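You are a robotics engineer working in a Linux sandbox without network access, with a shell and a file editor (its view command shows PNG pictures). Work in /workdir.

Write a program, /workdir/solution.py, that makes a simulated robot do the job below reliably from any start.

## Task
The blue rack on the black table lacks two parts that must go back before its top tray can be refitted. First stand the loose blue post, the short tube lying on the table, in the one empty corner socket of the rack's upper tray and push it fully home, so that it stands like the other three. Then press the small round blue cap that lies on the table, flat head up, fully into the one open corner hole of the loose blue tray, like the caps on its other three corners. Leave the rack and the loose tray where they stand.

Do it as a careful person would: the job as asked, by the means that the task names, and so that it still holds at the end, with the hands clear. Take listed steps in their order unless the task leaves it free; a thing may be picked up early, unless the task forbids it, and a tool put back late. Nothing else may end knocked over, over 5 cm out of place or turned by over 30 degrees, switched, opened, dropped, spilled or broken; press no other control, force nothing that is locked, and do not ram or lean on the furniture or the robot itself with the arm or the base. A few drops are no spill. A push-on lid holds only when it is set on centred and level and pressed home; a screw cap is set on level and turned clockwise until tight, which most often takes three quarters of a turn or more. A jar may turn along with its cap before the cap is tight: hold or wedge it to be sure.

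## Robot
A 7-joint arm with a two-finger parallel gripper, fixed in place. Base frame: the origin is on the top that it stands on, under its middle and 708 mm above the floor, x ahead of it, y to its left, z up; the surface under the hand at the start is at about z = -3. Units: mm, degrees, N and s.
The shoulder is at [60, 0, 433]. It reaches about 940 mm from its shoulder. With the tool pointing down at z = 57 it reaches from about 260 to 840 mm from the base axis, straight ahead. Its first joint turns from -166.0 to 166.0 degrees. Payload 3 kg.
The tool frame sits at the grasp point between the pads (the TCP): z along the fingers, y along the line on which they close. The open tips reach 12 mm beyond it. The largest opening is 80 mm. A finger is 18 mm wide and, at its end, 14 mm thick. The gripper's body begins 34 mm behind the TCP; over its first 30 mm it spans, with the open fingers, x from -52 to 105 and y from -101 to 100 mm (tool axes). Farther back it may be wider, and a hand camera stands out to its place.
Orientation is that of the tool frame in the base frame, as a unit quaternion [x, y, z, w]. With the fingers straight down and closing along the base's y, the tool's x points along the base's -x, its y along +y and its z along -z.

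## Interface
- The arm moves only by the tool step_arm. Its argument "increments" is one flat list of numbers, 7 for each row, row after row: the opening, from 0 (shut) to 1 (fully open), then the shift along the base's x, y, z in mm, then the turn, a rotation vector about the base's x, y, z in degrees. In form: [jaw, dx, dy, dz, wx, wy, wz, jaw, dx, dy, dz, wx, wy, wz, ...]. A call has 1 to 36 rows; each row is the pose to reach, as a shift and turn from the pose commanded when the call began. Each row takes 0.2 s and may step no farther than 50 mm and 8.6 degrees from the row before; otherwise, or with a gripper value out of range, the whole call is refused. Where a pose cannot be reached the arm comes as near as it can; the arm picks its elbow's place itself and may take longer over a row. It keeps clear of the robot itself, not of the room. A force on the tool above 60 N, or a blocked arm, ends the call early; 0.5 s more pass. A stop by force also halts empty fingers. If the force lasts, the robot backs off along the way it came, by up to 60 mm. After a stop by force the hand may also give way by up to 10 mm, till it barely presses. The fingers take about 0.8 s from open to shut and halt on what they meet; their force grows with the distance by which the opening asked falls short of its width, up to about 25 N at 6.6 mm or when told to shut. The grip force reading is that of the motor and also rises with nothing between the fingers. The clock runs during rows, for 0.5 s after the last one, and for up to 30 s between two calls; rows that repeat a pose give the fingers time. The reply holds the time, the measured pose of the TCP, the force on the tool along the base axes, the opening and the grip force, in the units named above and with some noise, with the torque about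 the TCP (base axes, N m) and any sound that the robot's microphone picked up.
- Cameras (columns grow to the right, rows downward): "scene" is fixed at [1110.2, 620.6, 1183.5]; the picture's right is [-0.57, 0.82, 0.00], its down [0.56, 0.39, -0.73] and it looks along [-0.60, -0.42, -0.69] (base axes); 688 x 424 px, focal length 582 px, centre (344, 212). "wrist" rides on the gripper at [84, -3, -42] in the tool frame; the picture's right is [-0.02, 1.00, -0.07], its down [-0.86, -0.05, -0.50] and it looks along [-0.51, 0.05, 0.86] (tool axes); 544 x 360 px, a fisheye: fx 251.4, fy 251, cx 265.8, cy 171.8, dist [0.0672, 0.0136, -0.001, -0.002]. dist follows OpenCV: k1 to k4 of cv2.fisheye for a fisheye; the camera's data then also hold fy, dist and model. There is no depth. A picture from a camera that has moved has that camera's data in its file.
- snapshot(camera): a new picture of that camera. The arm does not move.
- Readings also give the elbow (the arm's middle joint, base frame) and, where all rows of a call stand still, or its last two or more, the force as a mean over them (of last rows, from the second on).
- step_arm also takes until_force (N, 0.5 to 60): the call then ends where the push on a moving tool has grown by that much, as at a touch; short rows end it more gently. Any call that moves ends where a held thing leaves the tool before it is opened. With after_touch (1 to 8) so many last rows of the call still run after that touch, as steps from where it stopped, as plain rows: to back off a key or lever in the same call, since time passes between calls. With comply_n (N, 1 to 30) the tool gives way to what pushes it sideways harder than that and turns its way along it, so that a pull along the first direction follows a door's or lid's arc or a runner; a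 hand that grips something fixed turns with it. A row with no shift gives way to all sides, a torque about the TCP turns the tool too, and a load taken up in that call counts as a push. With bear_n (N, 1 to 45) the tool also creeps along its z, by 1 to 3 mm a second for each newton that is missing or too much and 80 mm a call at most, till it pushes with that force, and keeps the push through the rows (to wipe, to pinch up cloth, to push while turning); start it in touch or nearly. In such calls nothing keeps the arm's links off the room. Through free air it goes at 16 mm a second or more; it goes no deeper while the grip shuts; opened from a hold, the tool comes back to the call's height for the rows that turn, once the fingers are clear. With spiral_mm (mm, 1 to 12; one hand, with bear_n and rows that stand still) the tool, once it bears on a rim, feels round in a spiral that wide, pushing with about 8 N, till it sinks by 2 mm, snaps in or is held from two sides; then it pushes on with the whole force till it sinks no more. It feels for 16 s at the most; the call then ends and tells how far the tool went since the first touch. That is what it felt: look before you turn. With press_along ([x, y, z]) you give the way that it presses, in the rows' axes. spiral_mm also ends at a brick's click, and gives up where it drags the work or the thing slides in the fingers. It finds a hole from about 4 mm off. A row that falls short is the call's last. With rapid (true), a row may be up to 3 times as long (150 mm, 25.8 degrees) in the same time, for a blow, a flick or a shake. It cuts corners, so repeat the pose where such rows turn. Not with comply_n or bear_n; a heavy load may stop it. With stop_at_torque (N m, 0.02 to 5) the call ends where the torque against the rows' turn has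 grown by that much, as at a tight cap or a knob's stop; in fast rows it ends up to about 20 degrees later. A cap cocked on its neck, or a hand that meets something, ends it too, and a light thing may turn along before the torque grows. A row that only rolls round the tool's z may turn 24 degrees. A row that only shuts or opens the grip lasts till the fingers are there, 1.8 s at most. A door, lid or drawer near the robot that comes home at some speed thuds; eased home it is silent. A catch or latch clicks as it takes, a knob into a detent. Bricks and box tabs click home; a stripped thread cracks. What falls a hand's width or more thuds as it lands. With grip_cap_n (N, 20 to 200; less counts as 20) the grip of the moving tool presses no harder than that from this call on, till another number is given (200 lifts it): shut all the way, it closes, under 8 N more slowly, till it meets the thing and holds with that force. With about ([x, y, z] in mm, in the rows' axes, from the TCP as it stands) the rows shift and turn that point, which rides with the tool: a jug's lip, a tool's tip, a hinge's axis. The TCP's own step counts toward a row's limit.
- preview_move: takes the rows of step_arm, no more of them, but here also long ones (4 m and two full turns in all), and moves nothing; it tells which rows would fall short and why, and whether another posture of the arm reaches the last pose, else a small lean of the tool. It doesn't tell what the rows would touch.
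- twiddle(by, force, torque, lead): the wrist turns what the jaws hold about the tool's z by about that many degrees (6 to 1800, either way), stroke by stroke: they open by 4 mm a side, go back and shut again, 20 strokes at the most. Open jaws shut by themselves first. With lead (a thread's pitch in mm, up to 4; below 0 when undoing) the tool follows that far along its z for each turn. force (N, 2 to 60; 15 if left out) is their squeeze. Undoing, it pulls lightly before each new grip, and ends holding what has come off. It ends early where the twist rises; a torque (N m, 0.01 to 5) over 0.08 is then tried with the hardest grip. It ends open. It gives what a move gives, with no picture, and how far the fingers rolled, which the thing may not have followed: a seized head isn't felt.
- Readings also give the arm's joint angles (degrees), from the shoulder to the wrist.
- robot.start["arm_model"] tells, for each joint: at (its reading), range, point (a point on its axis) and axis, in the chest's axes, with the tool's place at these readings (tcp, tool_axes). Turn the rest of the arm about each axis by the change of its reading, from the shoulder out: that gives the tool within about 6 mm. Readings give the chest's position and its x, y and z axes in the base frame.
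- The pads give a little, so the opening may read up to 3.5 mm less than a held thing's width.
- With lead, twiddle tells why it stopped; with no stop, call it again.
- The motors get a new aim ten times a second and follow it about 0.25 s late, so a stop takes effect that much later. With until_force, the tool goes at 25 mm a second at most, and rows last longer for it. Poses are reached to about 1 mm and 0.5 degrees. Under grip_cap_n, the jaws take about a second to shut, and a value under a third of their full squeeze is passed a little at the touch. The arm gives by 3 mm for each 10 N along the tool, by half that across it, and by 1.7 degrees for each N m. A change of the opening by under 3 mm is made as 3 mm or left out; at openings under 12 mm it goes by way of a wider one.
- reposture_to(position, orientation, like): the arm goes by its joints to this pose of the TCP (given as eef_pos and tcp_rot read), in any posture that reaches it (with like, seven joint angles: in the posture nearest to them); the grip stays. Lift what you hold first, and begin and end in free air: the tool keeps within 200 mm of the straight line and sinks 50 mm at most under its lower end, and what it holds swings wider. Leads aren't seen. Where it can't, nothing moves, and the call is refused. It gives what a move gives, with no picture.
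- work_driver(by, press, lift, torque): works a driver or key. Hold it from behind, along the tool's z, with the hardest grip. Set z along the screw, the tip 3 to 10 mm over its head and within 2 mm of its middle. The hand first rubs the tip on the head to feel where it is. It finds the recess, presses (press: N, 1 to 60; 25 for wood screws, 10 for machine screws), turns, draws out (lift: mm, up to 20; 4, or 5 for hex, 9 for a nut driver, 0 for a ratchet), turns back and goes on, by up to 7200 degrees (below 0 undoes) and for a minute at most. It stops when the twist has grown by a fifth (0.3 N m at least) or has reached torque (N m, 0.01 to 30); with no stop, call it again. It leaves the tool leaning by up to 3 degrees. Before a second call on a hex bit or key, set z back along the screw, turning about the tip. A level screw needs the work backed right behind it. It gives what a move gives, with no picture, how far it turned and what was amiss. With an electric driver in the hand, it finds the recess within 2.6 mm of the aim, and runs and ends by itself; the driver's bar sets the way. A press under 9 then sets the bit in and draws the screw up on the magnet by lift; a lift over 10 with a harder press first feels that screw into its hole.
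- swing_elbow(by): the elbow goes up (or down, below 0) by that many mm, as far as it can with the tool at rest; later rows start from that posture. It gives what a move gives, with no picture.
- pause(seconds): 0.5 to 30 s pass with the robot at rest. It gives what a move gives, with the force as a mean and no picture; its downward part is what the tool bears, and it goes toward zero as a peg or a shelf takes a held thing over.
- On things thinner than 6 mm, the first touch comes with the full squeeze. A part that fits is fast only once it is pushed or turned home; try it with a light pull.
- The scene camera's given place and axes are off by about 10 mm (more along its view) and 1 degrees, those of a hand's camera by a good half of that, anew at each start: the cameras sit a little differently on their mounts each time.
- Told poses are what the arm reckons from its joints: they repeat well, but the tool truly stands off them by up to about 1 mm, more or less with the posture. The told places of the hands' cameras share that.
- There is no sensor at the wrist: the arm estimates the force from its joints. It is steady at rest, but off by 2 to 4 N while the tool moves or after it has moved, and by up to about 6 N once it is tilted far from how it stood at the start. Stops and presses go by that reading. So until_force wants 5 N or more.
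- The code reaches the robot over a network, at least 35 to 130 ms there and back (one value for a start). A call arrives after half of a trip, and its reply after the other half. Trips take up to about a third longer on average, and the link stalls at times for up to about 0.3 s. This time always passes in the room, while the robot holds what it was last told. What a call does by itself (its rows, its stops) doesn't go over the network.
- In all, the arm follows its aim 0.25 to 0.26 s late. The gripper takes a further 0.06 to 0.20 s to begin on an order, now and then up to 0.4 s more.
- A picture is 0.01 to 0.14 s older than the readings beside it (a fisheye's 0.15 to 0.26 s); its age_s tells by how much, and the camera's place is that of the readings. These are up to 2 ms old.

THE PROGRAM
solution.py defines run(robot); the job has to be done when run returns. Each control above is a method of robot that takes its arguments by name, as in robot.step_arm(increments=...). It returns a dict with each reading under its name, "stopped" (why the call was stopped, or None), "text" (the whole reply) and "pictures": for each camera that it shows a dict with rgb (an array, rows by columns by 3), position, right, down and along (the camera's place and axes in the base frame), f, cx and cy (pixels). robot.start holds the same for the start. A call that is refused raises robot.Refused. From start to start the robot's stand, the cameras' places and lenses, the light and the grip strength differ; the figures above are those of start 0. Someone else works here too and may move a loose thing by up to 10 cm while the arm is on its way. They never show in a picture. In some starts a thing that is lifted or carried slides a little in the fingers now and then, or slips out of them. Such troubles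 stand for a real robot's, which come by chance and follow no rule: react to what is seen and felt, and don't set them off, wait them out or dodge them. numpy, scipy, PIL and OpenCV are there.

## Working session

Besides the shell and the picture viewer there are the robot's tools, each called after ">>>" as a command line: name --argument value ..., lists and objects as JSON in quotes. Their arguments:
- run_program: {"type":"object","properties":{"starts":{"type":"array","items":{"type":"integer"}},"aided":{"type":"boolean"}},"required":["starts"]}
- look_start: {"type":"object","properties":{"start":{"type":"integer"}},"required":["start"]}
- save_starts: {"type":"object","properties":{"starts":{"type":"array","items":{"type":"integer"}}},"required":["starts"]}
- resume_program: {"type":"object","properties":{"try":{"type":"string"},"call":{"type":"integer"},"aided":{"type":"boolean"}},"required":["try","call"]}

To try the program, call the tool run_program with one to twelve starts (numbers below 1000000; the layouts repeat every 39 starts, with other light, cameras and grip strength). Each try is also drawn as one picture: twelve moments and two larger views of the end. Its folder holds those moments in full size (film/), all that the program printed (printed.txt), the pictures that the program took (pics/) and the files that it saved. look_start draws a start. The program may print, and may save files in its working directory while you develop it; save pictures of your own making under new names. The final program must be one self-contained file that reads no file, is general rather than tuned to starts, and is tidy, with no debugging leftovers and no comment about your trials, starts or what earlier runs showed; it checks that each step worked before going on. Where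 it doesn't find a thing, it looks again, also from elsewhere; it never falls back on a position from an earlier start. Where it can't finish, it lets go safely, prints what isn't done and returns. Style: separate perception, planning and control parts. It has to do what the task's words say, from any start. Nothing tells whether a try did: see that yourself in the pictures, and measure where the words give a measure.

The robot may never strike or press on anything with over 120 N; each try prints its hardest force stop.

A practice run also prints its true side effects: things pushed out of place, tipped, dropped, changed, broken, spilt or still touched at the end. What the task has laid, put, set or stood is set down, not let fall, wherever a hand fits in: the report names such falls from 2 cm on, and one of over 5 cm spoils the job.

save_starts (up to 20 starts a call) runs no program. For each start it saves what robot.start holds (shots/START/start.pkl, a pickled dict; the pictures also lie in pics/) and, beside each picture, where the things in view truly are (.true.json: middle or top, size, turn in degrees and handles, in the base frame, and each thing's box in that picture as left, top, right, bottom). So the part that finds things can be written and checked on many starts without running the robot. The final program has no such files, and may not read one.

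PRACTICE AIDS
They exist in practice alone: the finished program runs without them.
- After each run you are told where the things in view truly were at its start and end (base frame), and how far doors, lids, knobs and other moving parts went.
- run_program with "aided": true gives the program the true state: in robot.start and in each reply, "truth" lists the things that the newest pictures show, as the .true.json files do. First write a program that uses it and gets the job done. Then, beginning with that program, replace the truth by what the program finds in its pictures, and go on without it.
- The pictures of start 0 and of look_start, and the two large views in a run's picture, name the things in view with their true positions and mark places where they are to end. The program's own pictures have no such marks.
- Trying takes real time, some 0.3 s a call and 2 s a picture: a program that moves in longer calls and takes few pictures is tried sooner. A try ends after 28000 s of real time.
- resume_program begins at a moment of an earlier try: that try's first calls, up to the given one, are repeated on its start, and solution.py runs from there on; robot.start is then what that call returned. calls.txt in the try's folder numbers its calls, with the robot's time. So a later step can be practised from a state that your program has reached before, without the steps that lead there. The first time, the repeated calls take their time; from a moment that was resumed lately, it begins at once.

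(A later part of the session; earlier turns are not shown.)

```bash
cd /workdir && cat src/3_plan.py src/4_control.py
```

```text
# --------------------------------------------------------------------------
# Planning: free room
# --------------------------------------------------------------------------

def box_points(low, high, spacing=18.0):
    ticks = [np.linspace(a, b, int(np.ceil((b - a) / spacing)) + 1) for a, b in zip(low, high)]
    return np.stack(np.meshgrid(*ticks), axis=-1).reshape(-1, 3)


# The gripper's body, its plug, its camera and the wrist, in tool axes.
BODY_POINTS = np.vstack([box_points((-28, -101, -95), (28, 101, -34)),
                         box_points((-52, -25, -95), (-28, 25, -34)),
                         box_points((28, -28, -85), (110, 28, -34)),
                         box_points((-42, -42, -290), (42, 42, -95), 28.0)])
WRIST_RADIUS = 58.0


def fingers(gap):
    finger = box_points((-FINGER_HALF_WIDTH, gap / 2, -34),
                        (FINGER_HALF_WIDTH, gap / 2 + 16, TIP_REACH), 9.0)
    return [finger, finger * [1, -1, 1]]


def hand_points(gap, post=None):
    """Points that stand for the hand and for a post that it holds, in tool axes."""
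    load = [np.linspace(post.foot, post.head, 8)] if post else []
    return np.vstack([BODY_POINTS, *fingers(gap), *load])


@dataclass
class Block:
    """An upright box that stands on the table: the pose of its top and its half widths."""
    top: Pose
    half: tuple

    def distance(self, points):
        local = self.top.to_local(points)
        beyond = np.column_stack([abs(local[:, :2]) - self.half, local[:, 2]])
        outside = np.linalg.norm(np.maximum(beyond, 0), axis=1)
        return (outside + np.minimum(beyond.max(axis=1), 0)).min()


ROBOT_STAND = Block(Pose(np.array([-35.0, 45.0, 100.0]), np.eye(3)), (185.0, 177.0))


@dataclass(frozen=True)
class Layout:
    """The table's height, the rack, the loose tray and the rack's corner that has no post."""
    table: float
    rack: Shelf
    tray: Shelf
    vacant: int = None

    @property
    def sockets(self):
        """The rack's corners that hold a post."""
        return [corner for index, corner in enumerate(self.rack.corners()) if index != self.vacant]

    @cached_property
    def blocks(self):
        shelves = [Block(shelf.frame, CORNERS[0] + BOSS_RADIUS)
                   for shelf in (self.rack, self.tray)]
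        posts = [Block(Pose(corner + UP * (POST_LENGTH - SOCKET_DEPTH), np.eye(3)), (10, 10))
                 for corner in self.sockets]
        return shelves + posts + [ROBOT_STAND]

    @cached_property
    def rack_front(self):
        """The middle and outward normal of the rack's side that faces the loose tray."""
        corners = self.rack.corners()
        middles = (corners + np.roll(corners, 1, axis=0)) / 2
        normals = unit(middles - self.rack.top)
        side = np.argmax(normals @ (self.tray.top - self.rack.top))
        return middles[side], normals[side]

    @property
    def work_spot(self):
        return at_height((self.rack.top + self.tray.top) / 2, self.table)

    def solids(self):
        posts = [column(corner, POST_LENGTH - SOCKET_DEPTH, POST_RADIUS) for corner in self.sockets]
        return self.rack.solids() + self.tray.solids() + posts

    def clearance(self, points):
        return min(block.distance(points) for block in self.blocks)

    def before_rack(self, point):
        """How far a point keeps from the room beside and behind the rack, which is not surveyed."""
        middle, normal = self.rack_front
        return (point - middle) @ normal

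    def on_table_at(self, table):
        rack, tray = (replace(shelf, top=shelf.top + UP * (table - self.table))
                      for shelf in (self.rack, self.tray))
        return replace(self, table=table, rack=rack, tray=tray)


# --------------------------------------------------------------------------
# Planning: postures, routes, viewpoints and grasps
# --------------------------------------------------------------------------

class Kinematics:
    """The arm's model."""

    def __init__(self, start):
        model = start["arm_model"]
        chest = Pose(np.array(start["chest position"]), np.array(start["chest axes"]).T)
        self.home = np.array(model["at"])
        self.low, self.high = np.array(model["range"]).T
        self.pivots = chest.to_base(model["point"])
        self.axes = unit(model["axis"]) @ chest.axes.T
        self.cross = np.array([np.cross(np.eye(3), axis) for axis in self.axes])
        self.tool = Pose(chest.to_base(model["tcp"]), chest.axes @ np.array(model["tool_axes"]).T)

    def forward(self, joints):
        """The tool's pose, the elbow's place and three points across the wrist."""
        angles = np.radians(joints - self.home)[:, None, None]
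        turns = (np.eye(3) + np.sin(angles) * self.cross
                 + (1 - np.cos(angles)) * self.cross @ self.cross)
        links = [Pose(np.zeros(3), np.eye(3))]
        for turn, pivot in zip(turns, self.pivots):
            axes = links[-1].axes @ turn
            links.append(Pose(links[-1].to_base(pivot) - axes @ pivot, axes))
        tool = Pose(links[7].to_base(self.tool.position), links[7].axes @ self.tool.axes)
        wrist = self.pivots[5] + np.outer([-70, 0, 70], self.axes[5])
        return tool, links[3].to_base(self.pivots[3]), links[5].to_base(wrist)

    def margins(self, joints):
        return np.minimum(joints - self.low, self.high - joints)

    def toward_base(self, point):
        return unit(level(self.pivots[0] - point))


@dataclass
class Stop:
    """A tool pose, the joints that give it, and how awkward that posture is."""
    pose: Pose
    joints: np.ndarray
    cost: float = 0.0

    @property
    def reachable(self):
        return np.isfinite(self.cost)


def tightness(room):
    return np.maximum(25 - room, 0) ** 2 / 100


class Planner:
    """Plans from the arm's present joints, for a layout and the points that move with the hand."""

    def __init__(self, kinematics, layout, joints, points):
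        self.kinematics, self.layout, self.joints, self.points = kinematics, layout, joints, points

    def solve(self, pose, seed, near, pull):
        """A posture off the joints' limits, with the elbow high and before the rack."""
        arm = self.kinematics

        def residuals(joints):
            tool, elbow, _ = arm.forward(joints)
            return np.concatenate([
                tool.position - pose.position, 200 * (tool.axes - pose.axes).ravel(),
                np.maximum(24 - arm.margins(joints), 0) / 7, (joints - near) * pull,
                [(800 - elbow[2]) / 300, max(170 - self.layout.before_rack(elbow), 0) / 30]])

        fit = least_squares(residuals, np.clip(seed, arm.low + 1, arm.high - 1),
                            bounds=(arm.low, arm.high), ftol=1e-3, max_nfev=60)
        room = self.wrist_room(arm.forward(fit.x)[2])
        if np.linalg.norm(fit.fun[:12]) > 2 or arm.margins(fit.x).min() < 3 or room < 5:
            return Stop(pose, fit.x, np.inf)
        return Stop(pose, fit.x, fit.cost + tightness(room))

    def posture(self, pose):
        """The best of all postures for a pose."""
        facing = bearing(-self.kinematics.toward_base(pose.position))
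        seeds = [self.joints] + [np.array([facing, 25, 0, 140, twist, 25, roll])
                                 for twist in (-90, 0, 90) for roll in (-130, 40)]
        return min((self.solve(pose, seed, self.joints, 1 / 150) for seed in seeds),
                   key=lambda stop: stop.cost)

    def beside(self, joints, pose):
        """The posture for a pose that is most like the given one."""
        return self.solve(pose, joints, joints, 1 / 20)

    def above(self, stop, height):
        return self.beside(stop.joints, stop.pose.shifted(UP * height))

    def room(self, pose):
        swept = pose.to_base(self.points)
        return min(self.layout.clearance(swept), swept[:, 2].min() - self.layout.table)

    def wrist_room(self, wrist):
        return self.layout.clearance(wrist) - WRIST_RADIUS

    def is_clear(self, first, last, margin):
        """Whether the hand keeps its distance while the joints run from one stop to another."""
        span = abs(last.joints - first.joints).max()
        shares = np.linspace(0, 1, 3 + int(span / 2.5))
        sweep = map(self.kinematics.forward, np.linspace(first.joints, last.joints, len(shares)))
        rooms = np.array([min(self.room(tool), self.wrist_room(wrist)) for tool, _, wrist in sweep])
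        near_ends = np.minimum(rooms[0] + shares * span / 4, rooms[-1] + shares[::-1] * span / 4)
        return np.all(rooms >= np.minimum(margin, near_ends - 5))

    def waypoints(self, start, goal, count):
        """Free stops over a move and over the open table, for `count` postures along the way."""
        spot = self.layout.work_spot
        outward = -self.kinematics.toward_base(spot)
        stops = []
        for joints, own in zip(np.linspace(start.joints, goal.joints, count),
                               np.linspace(start.pose.position, goal.pose.position, count)):
            places = [own + UP * rise for rise in (40, 130, 260)]
            places += [spot + UP * rise + outward * out
                       for rise, out in ((170, 60), (320, 60), (470, 60), (250, 180), (550, 180))]
            poses = [Pose(place, self.kinematics.forward(joints)[0].axes) for place in places]
            stops += [self.beside(joints, pose) for pose in poses if self.room(pose) > SAFE_ROOM]
        return [stop for stop in stops
                if stop.reachable and self.kinematics.margins(stop.joints).min() > 8]

    def shortest_way(self, stops, margin):
        """The shortest clear way from the first of some stops to the last, or None."""
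        queue, visited = [(0.0, (0,))], set()
        while queue:
            length, path = heapq.heappop(queue)
            last = stops[path[-1]]
            if path[-1] in visited or (visited and not self.is_clear(stops[path[-2]], last, margin)):
                continue
            if last is stops[-1]:
                return [stops[index] for index in path[1:]]
            visited.add(path[-1])
            for index, stop in enumerate(stops):
                leg = 30 + np.linalg.norm(stop.joints - last.joints)
                heapq.heappush(queue, (length + leg, path + (index,)))
        return None

    def route(self, goal):
        """Stops that lead to the goal clear of the things on the table."""
        if not goal.reachable:
            raise Setback("a pose is out of the arm's reach")
        start = Stop(self.kinematics.forward(self.joints)[0], self.joints)
        if self.is_clear(start, goal, SAFE_ROOM):
            return [goal]
        for count, margin in ((3, SAFE_ROOM), (5, SAFE_ROOM), (7, SAFE_ROOM / 2)):
            if way := self.shortest_way([start, *self.waypoints(start, goal, count), goal], margin):
                return way
        raise Setback("there is no clear way for the arm")

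    def way_out(self):
        """A level direction from the room beside the rack toward the open table."""
        middle, normal = self.layout.rack_front
        along = np.cross(UP, normal)
        return unit(normal - along * np.sign(along @ self.kinematics.toward_base(middle)))

    def viewpoint(self, camera, target, axes, distance, aside):
        """A free stop from which the hand camera sees the target `aside` (degrees), or None."""
        sight = unit([*np.tan(np.radians(aside)), 1.0])
        for extra in (0, 30, 80, 160, 260):
            pose = Pose(target - axes @ camera.to_base(sight * (distance + extra)), axes)
            if self.room(pose) > 18 and (stop := self.posture(pose)).reachable:
                return stop
        return None

    def best_approach(self, poses, height, penalties=0.0):
        """Of some poses, the index of the one best reached from above, and the stop over it."""
        rooms = np.array([self.layout.clearance(pose.to_base(self.points)) for pose in poses])
        penalties = penalties + tightness(rooms)
        least, choice = np.inf, None
        for index in np.argsort(penalties):
            if rooms[index] > 2 and penalties[index] < least:
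                low = self.posture(poses[index])
                high = self.above(low, height)
                if high.reachable and penalties[index] + low.cost < least:
                    least, choice = penalties[index] + low.cost, (index, high)
        if choice is None:
            raise Setback("there is no room for the hand")
        return choice

    def over(self, point, height, sides=range(0, 360, 30)):
        """The best stop with the fingertips pointing down at a point from some height."""
        poses = [Pose(point + UP * (TIP_REACH + 10), hand_axes(side)) for side in sides]
        # A press aims below the point, and the robot takes no aim that lies in its own stand.
        rooms = [ROBOT_STAND.distance(pose.to_base(self.points) - 35 * UP) for pose in poses]
        return self.best_approach(poses, height - 10, tightness(np.array(rooms)))[1]

    def post_grasp(self, post, height):
        """The best grip on a lying post, and the stop above it."""
        grips = [PostGrip(axis, distance, skew) for axis in (post.axis, -post.axis)
                 for distance in POST_GRIPS for skew in (0, -20, 20)]
        penalties = np.array([abs(grip.distance - POST_GRIPS[0]) / 8 + abs(grip.skew) / 6
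                              for grip in grips])
        index, stop = self.best_approach([grip.pose(post) for grip in grips], height, penalties)
        return grips[index], stop

    def post_insertion(self, held, socket, height):
        """The best stop outside the rack's corner that holds the post upright over the socket."""
        turns = np.arange(-45, 46, 15)
        poses = [upright_pose(held, socket, socket.outward + turn) for turn in turns]
        return self.best_approach(poses, height, abs(turns) / 90)[1]


@dataclass
class PostGrip:
    """A grip on a lying post: the way to its head, the distance from its foot, the hand's skew."""
    headward: np.ndarray
    distance: float
    skew: float

    def orient(self, post):
        return post if post.axis @ self.headward > 0 else post.reversed()

    def pose(self, post):
        """Upright fingers with their tips on the table: deep in the pads the post stays put."""
        post = self.orient(post)
        place = post.foot + post.axis * self.distance + UP * (TIP_REACH - POST_RADIUS)
        return Pose(place, hand_axes(bearing(-post.axis) + self.skew))


def upright_pose(held, socket, side):
    """The tool pose that stands the held post on the socket's mouth, from the bearing `side`."""
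    axes = hand_axes(side, -90.0)
    axis = axes @ held.axis
    axes = rotation(unit(np.cross(axis, UP)) * angle_between(axis, UP)) @ axes
    return Pose(socket.centre - axes @ held.foot, axes)


def other_sides(sides, pose, apart):
    """Those of some bearings for the hand's camera that differ from its bearing at a pose."""
    return [side for side in sides if angle_between(heading(side), pose.axes[:, 0]) > apart]


def search_pattern(side, spacing, count):
    """Level offsets around a spot, nearest first, reaching farthest along the bearing `side`."""
    cells = [(a + b / 2, b * 0.87) for a in range(-4, 5) for b in range(-4, 5)]
    cells.sort(key=lambda cell: np.hypot(cell[0], 1.2 * cell[1]))
    return [spacing * (a * heading(side) + b * heading(side + 90)) for a, b in cells[:count]]


# --------------------------------------------------------------------------
# Control
# --------------------------------------------------------------------------

class Arm:
    """Moves the robot and keeps its last reading."""

    MAX_ROWS = 36

    def __init__(self, robot):
        self.robot = robot
        self.reading = robot.start
        self.kinematics = Kinematics(robot.start)
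        self.opening = MAX_GAP

    @property
    def pose(self):
        return Pose(np.array(self.reading["eef_pos"], float),
                    Rotation.from_quat(self.reading["tcp_rot"]).as_matrix())

    @property
    def joints(self):
        return np.array(self.reading["joint angles"], float)

    @property
    def gap(self):
        return self.reading["finger_gap"]

    @property
    def height(self):
        return self.reading["eef_pos"][2]

    @property
    def push(self):
        return self.reading["contact_force"][2]

    @property
    def holds_something(self):
        return self.opening == 0 and self.gap > 4

    @property
    def heard_snap(self):
        return any(line.startswith("heard") and "snap" in line
                   for line in self.reading["text"].splitlines())

    def check_free_run(self):
        stopped = self.reading["stopped"]
        if stopped and "left the tool" in stopped:
            raise Setback("the part slipped out of the fingers")
        if stopped:
            raise Collision(f"the arm met something ({stopped})")

    def step(self, shift, turn=(0.0, 0.0, 0.0), stride=20.0, rest=0, **options):
        """Shift and turn the tool in even rows, then rest; tells why it was stopped, if it was."""
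        change = np.concatenate([shift, turn])
        left = max(1, int(np.ceil(max(np.linalg.norm(shift) / stride, np.linalg.norm(turn) / 6))))
        change = change / left
        while left:
            count = min(left, self.MAX_ROWS - rest)
            left -= count
            steps = list(range(1, count + 1)) + [count] * (0 if left else rest)
            rows = [[self.opening / MAX_GAP, *(change * step)] for step in steps]
            self.reading = self.robot.step_arm(increments=np.ravel(rows).tolist(), **options)
            if self.reading["stopped"]:
                break
        return self.reading["stopped"]

    def move(self, goal, stride=20.0, **options):
        """Go straight to a pose through free air."""
        here = self.pose
        self.step(goal.position - here.position, rotvec(goal.axes @ here.axes.T), stride, **options)
        self.check_free_run()
        if np.linalg.norm(goal.position - self.pose.position) > 10:
            raise Setback("the arm fell short of a pose")

    def settle(self, goal, tolerance=0.6):
        """Go to a pose and correct what the arm misses it by."""
        for _ in range(3):
            self.move(goal, rest=1)
            if np.linalg.norm(level(goal.position - self.pose.position)) < tolerance:
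                break

    def rise(self, distance):
        self.step(UP * distance)
        self.check_free_run()

    def swing(self, stop, splits=2):
        """Go to a stop by the joints; where that is refused, in shorter legs or straight."""
        try:
            self.reading = self.robot.reposture_to(
                position=stop.pose.position.tolist(), like=stop.joints.tolist(),
                orientation=Rotation.from_matrix(stop.pose.axes).as_quat().tolist())
        except self.robot.Refused:
            if splits:
                joints = (self.joints + stop.joints) / 2
                self.swing(Stop(self.kinematics.forward(joints)[0], joints), splits - 1)
                self.swing(stop, splits - 1)
            else:
                self.move(stop.pose)
        self.check_free_run()

    def set_gap(self, gap):
        if gap != self.opening:
            self.opening = gap
            self.step(np.zeros(3))

    def feel_down(self, distance, force, stride=1.0):
        """Sink until the push has grown by `force`; tells whether it did."""
        stride = max(stride, distance / (self.MAX_ROWS - 1))
        return bool(self.step(-UP * distance, stride=stride, until_force=force))

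    def sink(self, height, force):
        """Sink to a height, unless the push grows by `force` before."""
        limit = self.push + force
        for _ in range(4):
            stopped = self.feel_down(self.height - height + 0.5, force)
            if stopped or self.height <= height or self.push > limit:
                break

    def picture(self, camera):
        """A picture taken with the arm at rest."""
        self.reading = self.robot.pause(seconds=0.5)
        return self.robot.snapshot(camera=camera)["pictures"][camera]
```

```bash
cd /workdir && cat src/5_job.py
```

```text
# --------------------------------------------------------------------------
# The job: moving about and looking
# --------------------------------------------------------------------------

class Worker:
    """The arm with its cameras, and what it has learnt about the work place."""

    # The hand's turn and lean, the camera's distance, and where the target is in the picture.
    CALIBRATION_VIEWS = ((-80, -15, 150, (0, -22)), (-80, 15, 125, (0, 10)),
                         (0, 15, 135, (-28, 0)), (90, 15, 135, (28, 0)),
                         (170, 10, 125, (0, 8)), (170, -10, 220, (0, -18)))

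    def __init__(self, robot):
        self.arm = Arm(robot)
        told, tool = View(robot.start["pictures"]["wrist"]).told, self.arm.pose
        self.camera = Pose(tool.to_local(told.position), tool.axes.T @ told.axes)
        self.mount = np.zeros(6)
        self.layout = None
        self.overview = None
        self.held_post = None

    def planner(self, with_load=True):
        points = hand_points(self.arm.gap, self.held_post if with_load else None)
        return Planner(self.arm.kinematics, self.layout, self.arm.joints, points)

    def travel(self, goal):
        for stop in self.planner().route(goal):
            self.arm.swing(stop)

    def look(self):
        view = View(self.arm.picture("wrist")).mounted(self.mount)
        view.fingers = [self.arm.pose.to_base(finger) for finger in fingers(self.arm.gap)]
        return view

    def look_at(self, target, turn, lean, distance, aside=(0, 0)):
        """A view from `turn` degrees round from the robot's side, or None if there is no room."""
        axes = hand_axes(bearing(self.arm.kinematics.toward_base(target)) + turn, lean)
        stop = self.planner().viewpoint(self.camera, target, axes, distance, aside)
        if stop is None:
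            return None
        self.travel(stop)
        return self.look()

    def covers(self, view):
        return self.layout.solids() + view.fingers

    def find_layout(self):
        """Find the rack and the loose tray, and bring the hand out over the open table."""
        for shift in ((0, 0, 0), (0, 0, 60), (0, 100, 0), (0, -200, 0)):
            if any(shift):
                self.arm.step(np.array(shift), stride=5.0, until_force=10)
            for camera in ("scene", "wrist"):
                if shelves := find_shelves(View(self.arm.picture(camera)), TABLE_GUESS):
                    self.layout = Layout(TABLE_GUESS, *shelves)
                    if self.layout.before_rack(self.arm.pose.position) < 150:
                        self.arm.move(self.arm.pose.shifted(100 * self.planner().way_out()))
                    return
        raise Setback("the rack and the loose tray were not found")

    def survey(self):
        """Look down on the table between the rack and the loose tray, and refit them both."""
        if self.layout is None:
            self.find_layout()
        self.arm.set_gap(MAX_GAP)
        layout = self.layout
        across = bearing(layout.rack.top - layout.tray.top) + 90
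        turn = across - bearing(self.arm.kinematics.toward_base(layout.work_spot))
        view = self.look_at(layout.work_spot, (turn + 90) % 180 - 90, 26, 500)
        if view is None:
            raise Setback("the hand cannot get over the table")
        fits = [search_shelf(view, shelf.top, shelf.height, 120.0, shelf.yaw + np.arange(-30, 31, 10))
                for shelf in (layout.rack, layout.tray)]
        note("shelves", [score for score, _ in fits])
        if min(score for score, _ in fits) < 0.45:
            self.layout = None
            raise Setback("the rack and the loose tray are not where they seemed to be")
        self.layout = replace(layout, rack=fits[0][1], tray=fits[1][1])
        self.overview = view

    def darkest_corners(self, shelf):
        """The numbers of a shelf's corners, those first that look open in the overview."""
        note("darkness", [corner_darkness(self.overview, corner) for corner in shelf.corners()])
        return np.argsort([-corner_darkness(self.overview, corner) for corner in shelf.corners()])

    def find_socket(self):
        """The number of the rack's empty corner, its socket, and the socket's edges."""
        rack = self.layout.rack
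        for index in self.darkest_corners(rack):
            guess = Hole(rack.corners()[index], rack.outward(index))
            for turn in (-60, 30):
                if view := self.look_at(guess.centre, turn, 8, 250):
                    likeness, hole = spot_hole(view, guess, 25)
                    hole, edges = fit_hole(view, hole)
                    note("corner", index, likeness, edges.agreement(hole), shape=hole, edges=edges)
                    if likeness > 0.15 and edges.agreement(hole) > 0.6:
                        return index, hole, edges
        raise Setback("no empty socket was found")

    def measure_socket(self):
        """Look at the rack's empty socket from all round, which also shows how the camera sits."""
        vacant, socket, edges = self.find_socket()
        self.layout = replace(self.layout, vacant=vacant)
        sightings = [edges]
        for viewpoint in self.CALIBRATION_VIEWS:
            if view := self.look_at(socket.centre, *viewpoint):
                likeness, hole = spot_hole(view, socket, 4 + 16 / len(sightings))
                hole, edges = fit_hole(view, hole)
                note("socket", likeness, edges.agreement(hole), shape=hole, edges=edges)
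                if edges.agreement(hole) > 0.6:
                    sightings.append(edges)
                    self.mount, socket = calibrate(sightings, socket)
        sightings = [Edges(edges.view.mounted(self.mount), socket, 2.5) for edges in sightings]
        self.mount, socket = calibrate(sightings, socket)
        note("calibrated", self.mount, [edges.agreement(socket) for edges in sightings], shape=socket)
        if sum(edges.agreement(socket) > 0.6 for edges in sightings) < 4:
            self.mount = np.zeros(6)
            raise Setback("the views of the socket do not agree")
        self.layout = replace(self.layout, rack=self.layout.rack.pinned(vacant, socket.centre))
        return socket

    def find_loose(self, spot, name):
        """Where a part lies on the table: from the overview, or else from other places."""
        middle = self.layout.work_spot
        likeness, part = spot(self.overview, middle, 350, self.covers(self.overview))
        note("find", name, likeness, shape=part)
        places = [middle + 200 * heading(angle) for angle in range(0, 360, 60)] + [middle]
        while likeness < PART_LIKENESS:
            if not places:
                raise Setback(f"the {name} was not found")
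            place = places.pop()
            if self.layout.before_rack(place) > 60 and (view := self.look_at(place, 0, 15, 330)):
                likeness, part = spot(view, place, 300, self.covers(view))
                note("find", name, likeness, shape=part)
        return part

    def touch_table(self, goal):
        """Lower the upright fingers to the table at a pose, which gives the table's height."""
        arm = self.arm
        start = Pose(at_height(goal.position, self.layout.table + TIP_REACH + 32), goal.axes)
        arm.settle(start, tolerance=0.8)
        if arm.feel_down(22, 10, stride=4.0) or not arm.feel_down(22, TOUCH_FORCE):
            raise Setback("the fingers did not come down on the table")
        self.layout = self.layout.on_table_at(arm.height - TIP_REACH)

    def press(self, home, tolerance):
        """Press a part down with the shut fingers; returns how far its top stays over `home`."""
        arm = self.arm
        arm.set_gap(0)
        self.travel(self.planner().over(home, 40))
        for force in PRESS_FORCES:
            arm.move(Pose(home + UP * (TIP_REACH + 16), arm.pose.axes))
            touched = arm.feel_down(26 + force / 2, force) or arm.push > 2 * TOUCH_FORCE
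            excess = arm.height - TIP_REACH - home[2] if touched else -np.inf
            note("pressed", excess, arm.reading["contact_force"], arm.heard_snap)
            if excess < tolerance:
                break
        arm.rise(55)
        return excess

    def peck(self, mouth, offsets, force, depth, entry):
        """Lower the held part by up to `depth` around a pose; tells whether it sank by `entry`."""
        arm = self.arm
        rim = mouth.position[2]
        for offset in offsets:
            arm.settle(Pose(at_height(mouth.position + offset, rim + 5), mouth.axes))
            arm.sink(rim - depth, force)
            note("peck", offset, mouth.position[2] - arm.height, arm.reading["contact_force"], arm.heard_snap)
            if not arm.holds_something:
                raise Setback("the part slipped out of the fingers")
            if arm.heard_snap or rim - arm.height > entry:
                return True
            rim = max(rim, arm.height)
            arm.rise(rim + 5 - arm.height)
        return False

    def lay_down(self, pose):
        """Set what the hand holds down on the table at a pose, and let go."""
        self.travel(self.planner().best_approach([pose], 70)[1])
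        self.arm.move(pose.shifted(UP * 30))
        self.arm.feel_down(36, TOUCH_FORCE, stride=2.0)
        self.arm.set_gap(GRASP_GAP)
        self.held_post = None
        self.arm.rise(70)


# --------------------------------------------------------------------------
# The job: its two steps
# --------------------------------------------------------------------------

class PostStep:
    """Stands the loose post in the rack's empty socket."""

    aim = "standing the post in the rack's empty socket"

    def __init__(self, worker):
        self.worker, self.arm = worker, worker.arm
        self.socket = None
        self.taken_from = None
        self.placed = False

    def attempt(self):
        if not self.placed:
            self.worker.survey()
            self.socket = self.socket or self.worker.measure_socket()
            self.pick(self.worker.find_loose(spot_post, "post"))
            self.insert()
        self.push_home()

    def pick(self, post):
        worker, arm = self.worker, self.arm
        arm.set_gap(GRASP_GAP)
        for _ in range(4):
            grip, stop = worker.planner().post_grasp(post, 70)
            worker.travel(stop)
            view = worker.look()
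            near = at_height(post.centre, worker.layout.table)
            likeness, post = spot_post(view, near, 120, worker.covers(view))
            post, edges = fit_lying_post(view, post)
            note("post", likeness, edges.agreement(post), grip, shape=post, edges=edges)
            if likeness < PART_LIKENESS or edges.agreement(post) < 0.5:
                raise Setback("the post is not where it was seen")
            if grip.pose(post).lines_up_with(stop.pose):
                break
        else:
            raise Setback("the post does not lie still")
        worker.touch_table(grip.pose(post))
        self.taken_from = arm.pose
        arm.set_gap(0)
        if abs(arm.gap - 2 * POST_RADIUS) > 4:
            arm.set_gap(GRASP_GAP)
            raise Setback("the fingers missed the post")
        self.gauge_camera(grip)
        arm.rise(70)

    def gauge_camera(self, grip):
        """While the gripped post lies on the table its depth is known; set the camera's by it."""
        worker = self.worker
        foot = np.array([grip.distance, 0.0, TIP_REACH - POST_RADIUS])
        worker.held_post = HeldPost(foot, np.array([-1.0, 0.0, 0.0]), shown=grip.distance - 18)
        self.measure_grip()
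        seen, axes = worker.held_post.foot, worker.camera.axes[:, ::2]
        shift = np.linalg.solve(axes[1:], (foot - seen)[1:])
        note("gauge", shift)
        worker.mount[:3:2] += shift
        worker.held_post.foot = seen + axes @ shift

    def measure_grip(self):
        """See how the post lies in the fingers."""
        worker, arm = self.worker, self.arm
        view = worker.look()
        if not arm.holds_something:
            raise Setback("the post slipped out of the fingers")
        post, edges = fit_held_post(view, worker.held_post.carried(arm.pose), arm.pose)
        note("held", edges.agreement(post), post.carried(arm.pose.inverse()), shape=post, edges=edges)
        if edges.agreement(post, 1.5) < 0.5:
            raise Setback("the post has shifted too far in the fingers")
        worker.held_post = post.carried(arm.pose.inverse())

    def insert(self):
        worker, arm = self.worker, self.arm
        self.socket.centre[2] = worker.layout.rack.top[2]
        stop = worker.planner(with_load=False).post_insertion(worker.held_post, self.socket, 60)
        side = bearing(-stop.pose.axes[:, 2])
        worker.travel(stop)
        self.measure_grip()
        for count in (1, 7, 19):
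            arm.move(upright_pose(worker.held_post, self.socket, side).shifted(UP * 16))
            self.measure_grip()
            mouth = upright_pose(worker.held_post, self.socket, side)
            offsets = search_pattern(side, 1.4, count)
            if worker.peck(mouth, offsets, force=18, depth=SOCKET_DEPTH + 8, entry=7):
                break
        else:
            self.socket = None
            raise Setback("the post does not go into the socket")
        arm.set_gap(GRASP_GAP)
        self.placed, worker.held_post = True, None
        worker.layout = replace(worker.layout, vacant=None)
        arm.step(30 * heading(side) + 30 * UP)
        arm.check_free_run()
        arm.rise(70)

    def push_home(self):
        home = self.socket.centre + UP * (POST_LENGTH - SOCKET_DEPTH)
        excess = self.worker.press(home, POST_TOLERANCE)
        if excess < -8:
            self.placed, self.socket = False, None
            raise Setback("the post is not in the socket")
        if excess > POST_TOLERANCE:
            raise Setback("the post is not fully home")


class CapStep:
    """Presses the loose cap into the loose tray's open hole."""

    aim = "pressing the cap into the loose tray's open hole"

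    def __init__(self, worker):
        self.worker, self.arm = worker, worker.arm
        self.hole = None
        self.taken_from = None
        self.placed = False

    def attempt(self):
        if not self.placed:
            self.worker.survey()
            self.pick(self.worker.find_loose(spot_cap, "cap"))
            self.hole = self.find_hole()
            self.insert()
        self.push_home()

    def pick(self, cap):
        worker, arm = self.worker, self.arm
        arm.set_gap(GRASP_GAP)
        sides = np.arange(0, 360, 30)
        for _ in range(4):
            stop = worker.planner().over(cap.centre, 50, sides)
            worker.travel(stop)
            view = worker.look()
            near = at_height(cap.centre, worker.layout.table)
            likeness, seen = spot_cap(view, near, 120, worker.covers(view))
            seen, edges = fit_cap(view, seen)
            note("cap", likeness, edges.agreement(seen), shape=seen, edges=edges)
            if likeness < PART_LIKENESS or edges.agreement(seen) < 0.6:
                sides = other_sides(sides, stop.pose, 40)
                continue
            cap, grasp = seen, Pose(seen.centre, stop.pose.axes)
            if grasp.lines_up_with(stop.pose):
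                break
        else:
            raise Setback("the cap is not where it was seen")
        worker.touch_table(grasp)
        top = view.cast(cap.centre, worker.layout.table + CAP_HEIGHT)
        arm.settle(Pose(top + UP * (TIP_REACH + CAP_STICK_OUT - CAP_HEIGHT), grasp.axes))
        self.taken_from = arm.pose
        arm.set_gap(0)
        if abs(arm.gap - 2 * CAP_RADIUS) > 4:
            arm.set_gap(GRASP_GAP)
            raise Setback("the fingers missed the cap")
        arm.rise(60)

    def inspect(self, guess):
        """Go over a corner of the tray; returns where it is and whether its hole is open."""
        worker = self.worker
        sides = guess.outward + np.arange(140, 221, 20)
        for _ in range(2):
            stop = worker.planner().over(guess.centre, 45, sides)
            worker.travel(stop)
            view = worker.look()
            likeness, boss, edges = locate_boss(view, guess, 30)
            darkness = corner_darkness(view, boss.centre)
            note("hole", likeness, edges.agreement(boss), darkness, shape=boss, edges=edges)
            if likeness > PART_LIKENESS and edges.agreement(boss) > 0.5:
                return boss, darkness > 0.6
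            sides = other_sides(sides, stop.pose, 30)
        raise Setback("the tray's corner is not where it was seen")

    def find_hole(self):
        tray = self.worker.layout.tray
        for index in self.worker.darkest_corners(tray):
            boss, is_open = self.inspect(Boss(tray.corners()[index], tray.outward(index)))
            if is_open:
                return boss
        raise Setback("no open corner was found")

    def insert(self):
        worker, arm = self.worker, self.arm
        if not arm.holds_something:
            raise Setback("the cap slipped out of the fingers")
        side = bearing(arm.pose.axes[:, 0])
        mouth = Pose(self.hole.centre + UP * (TIP_REACH + CAP_STICK_OUT), hand_axes(side))
        offsets = search_pattern(side, 1.1, 7) + search_pattern(side, 1.1, 19)
        if not worker.peck(mouth, offsets, force=9, depth=CAP_STICK_OUT - 0.5, entry=1.8):
            raise Setback("the cap does not go into the hole")
        self.hole.centre = at_height(arm.pose.position, self.hole.centre[2])
        arm.rise(0.8)
        arm.set_gap(2 * CAP_RADIUS + 6)
        self.placed = True
        arm.rise(45)

    def push_home(self):
        standing, is_open = self.inspect(self.hole.shifted(UP * (CAP_HEIGHT - CAP_LEAD_IN)))
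        if not is_open:
            self.hole.centre = at_height(standing.centre, self.hole.centre[2])
            home = self.hole.shifted(UP * CAP_HEAD)
            if self.worker.press(home.centre, CAP_TOLERANCE) > CAP_TOLERANCE:
                raise Setback("the cap is not fully home")
            _, is_open = self.inspect(home)
        if is_open:
            self.placed = False
            raise Setback("the cap is not in the hole")


def clear_hand(worker, step):
    """After a setback: lift the hand, and put what it holds back where it was taken from."""
    arm = worker.arm
    if not arm.holds_something:
        worker.held_post = None
    if worker.layout and worker.planner().room(arm.pose) < SAFE_ROOM:
        arm.rise(50)
    if arm.holds_something:
        worker.lay_down(step.taken_from)


def let_go(arm):
    """Set what the hand still holds down on whatever is under it."""
    if arm.holds_something:
        arm.feel_down(arm.height, 2 * TOUCH_FORCE, stride=4.0)
        arm.set_gap(GRASP_GAP)
        arm.step(-50 * arm.pose.axes[:, 2], until_force=2 * TOUCH_FORCE)


def carry_out(worker, step):
    """Try a step until it works, but not on after a second collision; tells whether it worked."""
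    collisions = 0
    for attempt in range(ATTEMPTS + 1):
        try:
            if attempt:
                clear_hand(worker, step)
            if attempt < ATTEMPTS:
                step.attempt()
                return True
        except Setback as setback:
            print(f"Setback in {step.aim}: {setback}.")
            collisions += isinstance(setback, Collision)
            if collisions == 2:
                break
    let_go(worker.arm)
    return False


def run(robot):
    worker = Worker(robot)
    steps = [PostStep(worker), CapStep(worker)]
    while steps and carry_out(worker, steps[0]):
        steps.pop(0)
    for step in steps:
        print(f"Not done: {step.aim}.")
    if not steps:
        print("The post and the cap are home.")
```

```bash
cd /workdir && cat dev/t22.py dev/t23.py dev/common.py dev/log.py dev/build.sh dev/sm.py dev/ed.py; ls runs | tail -40; ls /tmp/sock.pkl
```

```text
# collect plans around the socket
exec(open('/workdir/dev/common.py').read())
D=[]
for run in sys.argv[1:]:
    S,T=load(run); N=pickle.load(open(run+'/notes.pkl','rb')); m=[n for n in N if n['text'].startswith('calibrated')]
    mount=np.array(m[0]['text'].replace('[',' ').replace(']',' ').split()[1:7],float) if m else np.zeros(6)
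    for n in N:
        if n['text'].split()[0] in('corner','socket') and n['n']<45:
            v=S[n['shot']]['view'].mounted(mount); c=m[0]['shape'][1]['centre'] if m else T['sock']
            if n['text'].startswith('corner') and np.linalg.norm(v.cast(v.pose.to_base([0,0,100]),235)-T['sock'])>50: continue
            p=Plan(v,c,55.,.7); D.append((run.split('start')[-1]+':'+str(n['n']),np.nan_to_num([v.sample(v.rgb[...,k],p.points) for k in range(3)]).astype(np.float32),p.blue,p.seen,4 if m else 10))
pickle.dump(D,open('/tmp/sock.pkl','wb')); print(len(D))
exec(open('/workdir/dev/common.py').read())
D=pickle.load(open('/tmp/sock.pkl','rb'))
x,y=np.meshgrid(*[np.arange(-22,23)*.7]*2); n=D[0][1].shape[1]; R=np.hypot(*np.meshgrid(*[np.arange(n)*.7-55]*2))
def score(img,k,ro,ri):
    m=lambda st:np.array([cv2.filter2D(img,-1,(s/s.sum()).astype(np.float32)) for s in st])
    return np.sort(m(sectors(x,y,*ro))-m(sectors(x,y,*ri)),axis=0)[:k].mean(axis=0)
F={'L':lambda r,g,b:np.log(g+b+30),'C1':lambda r,g,b:np.log(np.maximum(g+b-r,0)+30),'C1.5':lambda r,g,b:np.log(np.maximum(g+b-1.5*r,0)+30),'C2':lambda r,g,b:np.log(np.maximum(g+b-2*r,0)+30)}
for f in F:
  for k,ro,ri in((2,(10.5,13),(5.5,9)),(4,(10.5,13),(5.5,9)),(4,(10.5,12.5),(7,9.3)),(2,(10.5,12.5),(7,9.3))):
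    o=[]
    for name,rgb,blue,seen,tol in D:
        s=score(F[f](*rgb),k,ro,ri)*(cv2.erode(seen,np.ones((41,41)))); o.append((s[R<tol].max(),s[(R>tol+6)&(R<40)].max(),name))
    t=np.array([a[0] for a in o]); fl=np.array([a[1] for a in o])
    print(f,k,ro,'true min %.2f p5 %.2f false max %.2f p95 %.2f wrong %d'%(t.min(),np.percentile(t,5),fl.max(),np.percentile(fl,95),(t<fl).sum()),*[f'{n}({a:.2f},{b:.2f})' for a,b,n in sorted(o,key=lambda a:a[0]/max(a[1],.01))[:4]])
import sys,pickle,json,time,glob,os,numpy as np
sys.path.insert(0,'/workdir/dev')
from mont import mont
for f in sorted(glob.glob('/workdir/src/[0-5]*.py')): exec(compile(open(f).read(),f,'exec'))
np.set_printoptions(suppress=True,precision=2,linewidth=200)
FIXED=('blue middle tray','blue top tray','blue post','long black post','black middle tray','blue corner cap')
def rough(T):
    t=[t for t in T if t['name']=='blue top tray'][0]; r=[t for t in T if t['name']=='blue middle tray'][0]
    d=np.array(r['centre'])-t['centre']
    return np.array([*t['centre'][:2],t['centre'][2]-35,bearing(d)-bearing([200,594])])
def wpose(x): return Pose(x[:3],rotation(UP*x[3]))
def nominal():
    if os.path.exists('/workdir/dev/nom.pkl'): return pickle.load(open('/workdir/dev/nom.pkl','rb'))
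    obs={}
    for p in glob.glob('/workdir/shots/*'):
        s=int(p.split('/')[-1])%39
        for c in('scene','wrist'): obs.setdefault(s,[]).extend(json.load(open(f'{p}/pics/000_{c}.true.json'))['things'])
    X={s:rough(T) for s,T in obs.items()}; pts=[]; O=[]
    for s,T in obs.items():
        for c in {tuple(t['centre']) for t in T if t['name'] in FIXED}:
            l=wpose(X[s]).to_local(c); k=[i for i,q in enumerate(pts) if np.linalg.norm(q-l)<12]
            if not k: pts.append(l); k=[len(pts)-1]
            O.append((s,k[0],np.array(c)))
    pts=np.array(pts)
    for it in range(5):
        for k in range(len(pts)): pts[k]=np.mean([wpose(X[s]).to_local(c) for s,j,c in O if j==k],axis=0)
        for s in X: X[s]=least_squares(lambda x:np.concatenate([wpose(x).to_base(pts[j])-c for t,j,c in O if t==s]),X[s]).x
    pickle.dump((X,pts),open('/workdir/dev/nom.pkl','wb')); return X,pts
NX,NP=nominal()
def near(l): return NP[np.argmin(np.linalg.norm(NP-l,axis=1))]
def truth(s):
    x=NX[s%39]; W=wpose(x); tb=x[2]+near([0,0,35])[2]-35
    return dict(yaw=x[3],table=tb,sock=at_height(W.to_base(near([79,462,119])),tb+238),cap=at_height(W.to_base(near([0,290,5])),tb+10.4),
      post=W.to_base(near([120,257,10])),hole=at_height(W.to_base(near([-98,150,67])+near([98,-150,67])-near([-98,-150,67])),tb+70),W=W)
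def load(run):
    S=pickle.load(open(run+'/shots.pkl','rb'))
    for s in S:
        s['pic']=list(s['reply']['pictures'].values())[0]; s['view']=View(s['pic']); s['tool']=Pose(np.array(s['last']['eef_pos']),Rotation.from_quat(s['last']['tcp_rot']).as_matrix())
    return S,truth(int(run.split('start')[-1].strip('/')))
def draw(view,shape,edges=None,size=200,pad=10):
    px=view.project(shape.outline(view.eye)[0]); c=(px.max(0)+px.min(0))/2; r=(px.max(0)-px.min(0)).max()/2*1.25+pad; k=size/(2*r)
    M=np.array([[k,0,size/2-k*c[0]],[0,k,size/2-k*c[1]]]); im=cv2.warpAffine(np.ascontiguousarray(view.rgb[...,::-1]),M,(size,size),flags=cv2.INTER_CUBIC)
    im=np.clip(im*255/max(np.percentile(im,99),80),0,255).astype(np.uint8)
    for p in px: cv2.circle(im,tuple(((M@[*p,1])*8).astype(int).tolist()),6,(0,0,255),-1,cv2.LINE_AA,3)
    if edges:
        for p in edges.pixels[edges.found]: cv2.circle(im,tuple(((M@[*p,1])*8).astype(int).tolist()),3,(0,255,255),-1,cv2.LINE_AA,3)
    return im

# ---- development wrapper
import pickle, time as _time, traceback as _tb
np.set_printoptions(suppress=True, precision=2, linewidth=300)
SHOTS=[]; NOTES=[]; SPY=[]
def _f(a):
    if isinstance(a,(float,np.floating)): return f'{a:.2f}'
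    if isinstance(a,list): return '['+' '.join(map(_f,a))+']'
    return ' '.join(str(a).replace('array','').replace('np.float64','').split())
def note(*a,shape=None,edges=None):
    t=' '.join(map(_f,a)); print('   #',t,'' if shape is None else _f(shape.centre)+' r'+_f(shape.radius),file=SPY[0].log,flush=True)
    NOTES.append(dict(text=t,shot=len(SHOTS)-1,n=SPY[0].n,shape=None if shape is None else (type(shape).__name__,dict(shape.__dict__)),
        pose=None if edges is None else (edges.view.pose.position,edges.view.pose.axes),px=None if edges is None else edges.pixels[edges.found]))
_print=print
def print(*a,**k):
    _print(*a,**k)
    if 'file' not in k: note('PRINT',*a)
class Spy:
    def __init__(s, robot):
        s._r=robot; s.start=robot.start; s.Refused=robot.Refused; s.last=robot.start; s.tag=''; s.log=open('log.txt','w'); s.n=0
    def __getattr__(s,name):
        f=getattr(s._r,name)
        def call(**kw):
            s.n+=1
            try: r=f(**kw)
            except s.Refused as e:
                note('REFUSED',name,e,{k:np.round(v).tolist() for k,v in kw.items() if k in('position','like')}); raise
            if name=='snapshot':
                tag=s.tag or [x.name for x in _tb.extract_stack() if x.name not in('call','picture','look','look_at','<genexpr>','<listcomp>')][-1]
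                SHOTS.append(dict(tag=tag,n=s.n,reply=r,last={k:v for k,v in s.last.items() if k!='pictures'})); print(s.n,'snap',tag,file=s.log,flush=True)
            else:
                s.last=r
                ex={k:(np.round(v).astype(int).tolist() if k=='like' else v) for k,v in kw.items() if k not in('increments','position','orientation','seconds')}
                if 'increments' in kw: ex['d']=np.round(kw['increments'][-6:-3],1).tolist()
                snd=[l for l in r['text'].split('\n') if 'sound' in l or 'heard' in l]
                print(s.n,name[:5],r['time'],r['eef_pos'],'F',r['contact_force'],'g',r['finger_gap'],'q',np.round(r['joint angles']).astype(int).tolist(),ex,(r['stopped'] or '')[:75],*snd,file=s.log,flush=True)
            return r
        return call
_run=run
def run(robot):
    spy=Spy(robot); SPY.append(spy)
    try: _run(spy)
    finally:
        pickle.dump(SHOTS,open('shots.pkl','wb')); pickle.dump(NOTES,open('notes.pkl','wb')); pickle.dump(robot.start,open('start.pkl','wb'))
#!/bin/bash
# usage: build.sh [job file] ; with the development wrapper
cd /workdir; cat src/0_head.py src/1_coarse.py $(ls src/2_*.py 2>/dev/null) src/3_*.py src/4_control.py "${@:-src/5_job.py}" dev/log.py > solution.py; python3 -m py_compile solution.py
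# one-line summaries of runs
exec(open('/workdir/dev/common.py').read())
import re
for run in sys.argv[1:]:
    T=truth(int(run.split('start')[-1].strip('/'))); o=[]
    for n in pickle.load(open(run+'/notes.pkl','rb')):
        t=n['text']; w=t.split()
        err=lambda k:str((globals()[n['shape'][0]](**n['shape'][1]).centre-T[k]).round(1).tolist()).replace(' ','')
        if w[0]=='calibrated': o.append('sock'+err('sock'))
        if w[0]=='post' and np.linalg.norm(eval(err('post'))[:2])>1.5: o.append('post'+err('post'))
        if w[0]=='cap': o.append('cap'+err('cap'))
        if w[0]=='hole' and float(w[3])>.6: o.append('hole'+err('hole')+w[3])
        elif w[0]=='hole': o.append('d'+w[3])
        if w[0]=='peck': o.append('p'+t.split(']')[1].split()[0][:-1]+'*'*t.endswith('True'))
        if w[0]=='pressed': o.append('PR'+w[1])
        if w[0]=='PRINT' and 'home.' not in t: o.append(f"<{n['n']} {t.split(': ')[-1][:30]}>")
    print(run.split('/')[1],*o)
def sub(f,*pairs):
    p='/workdir/src/'+f; s=open(p).read()
    for a,b in zip(pairs[::2],pairs[1::2]):
        assert s.count(a)==1,(f,s.count(a),a)
        s=s.replace(a,b)
    open(p,'w').write(s)
def cut(f,a,b,new):
    p='/workdir/src/'+f; s=open(p).read(); i=s.index(a); j=s.index(b,i) if b else len(s)
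    open(p,'w').write(s[:i]+new+s[j:])
017_start11
017_start12
017_start13
017_start14
017_start15
017_start16
017_start17
017_start7
017_start9
018_start10
018_start13
018_start14
018_start17
018_start3
019_start57
019_start58
019_start59
019_start60
019_start61
019_start62
019_start63
019_start64
019_start65
019_start66
019_start67
019_start68
020_start63
021_start63
022_start102
022_start67
022_start69
022_start70
022_start71
022_start72
022_start73
022_start74
022_start75
022_start76
022_start77
022_start78
/tmp/sock.pkl
```

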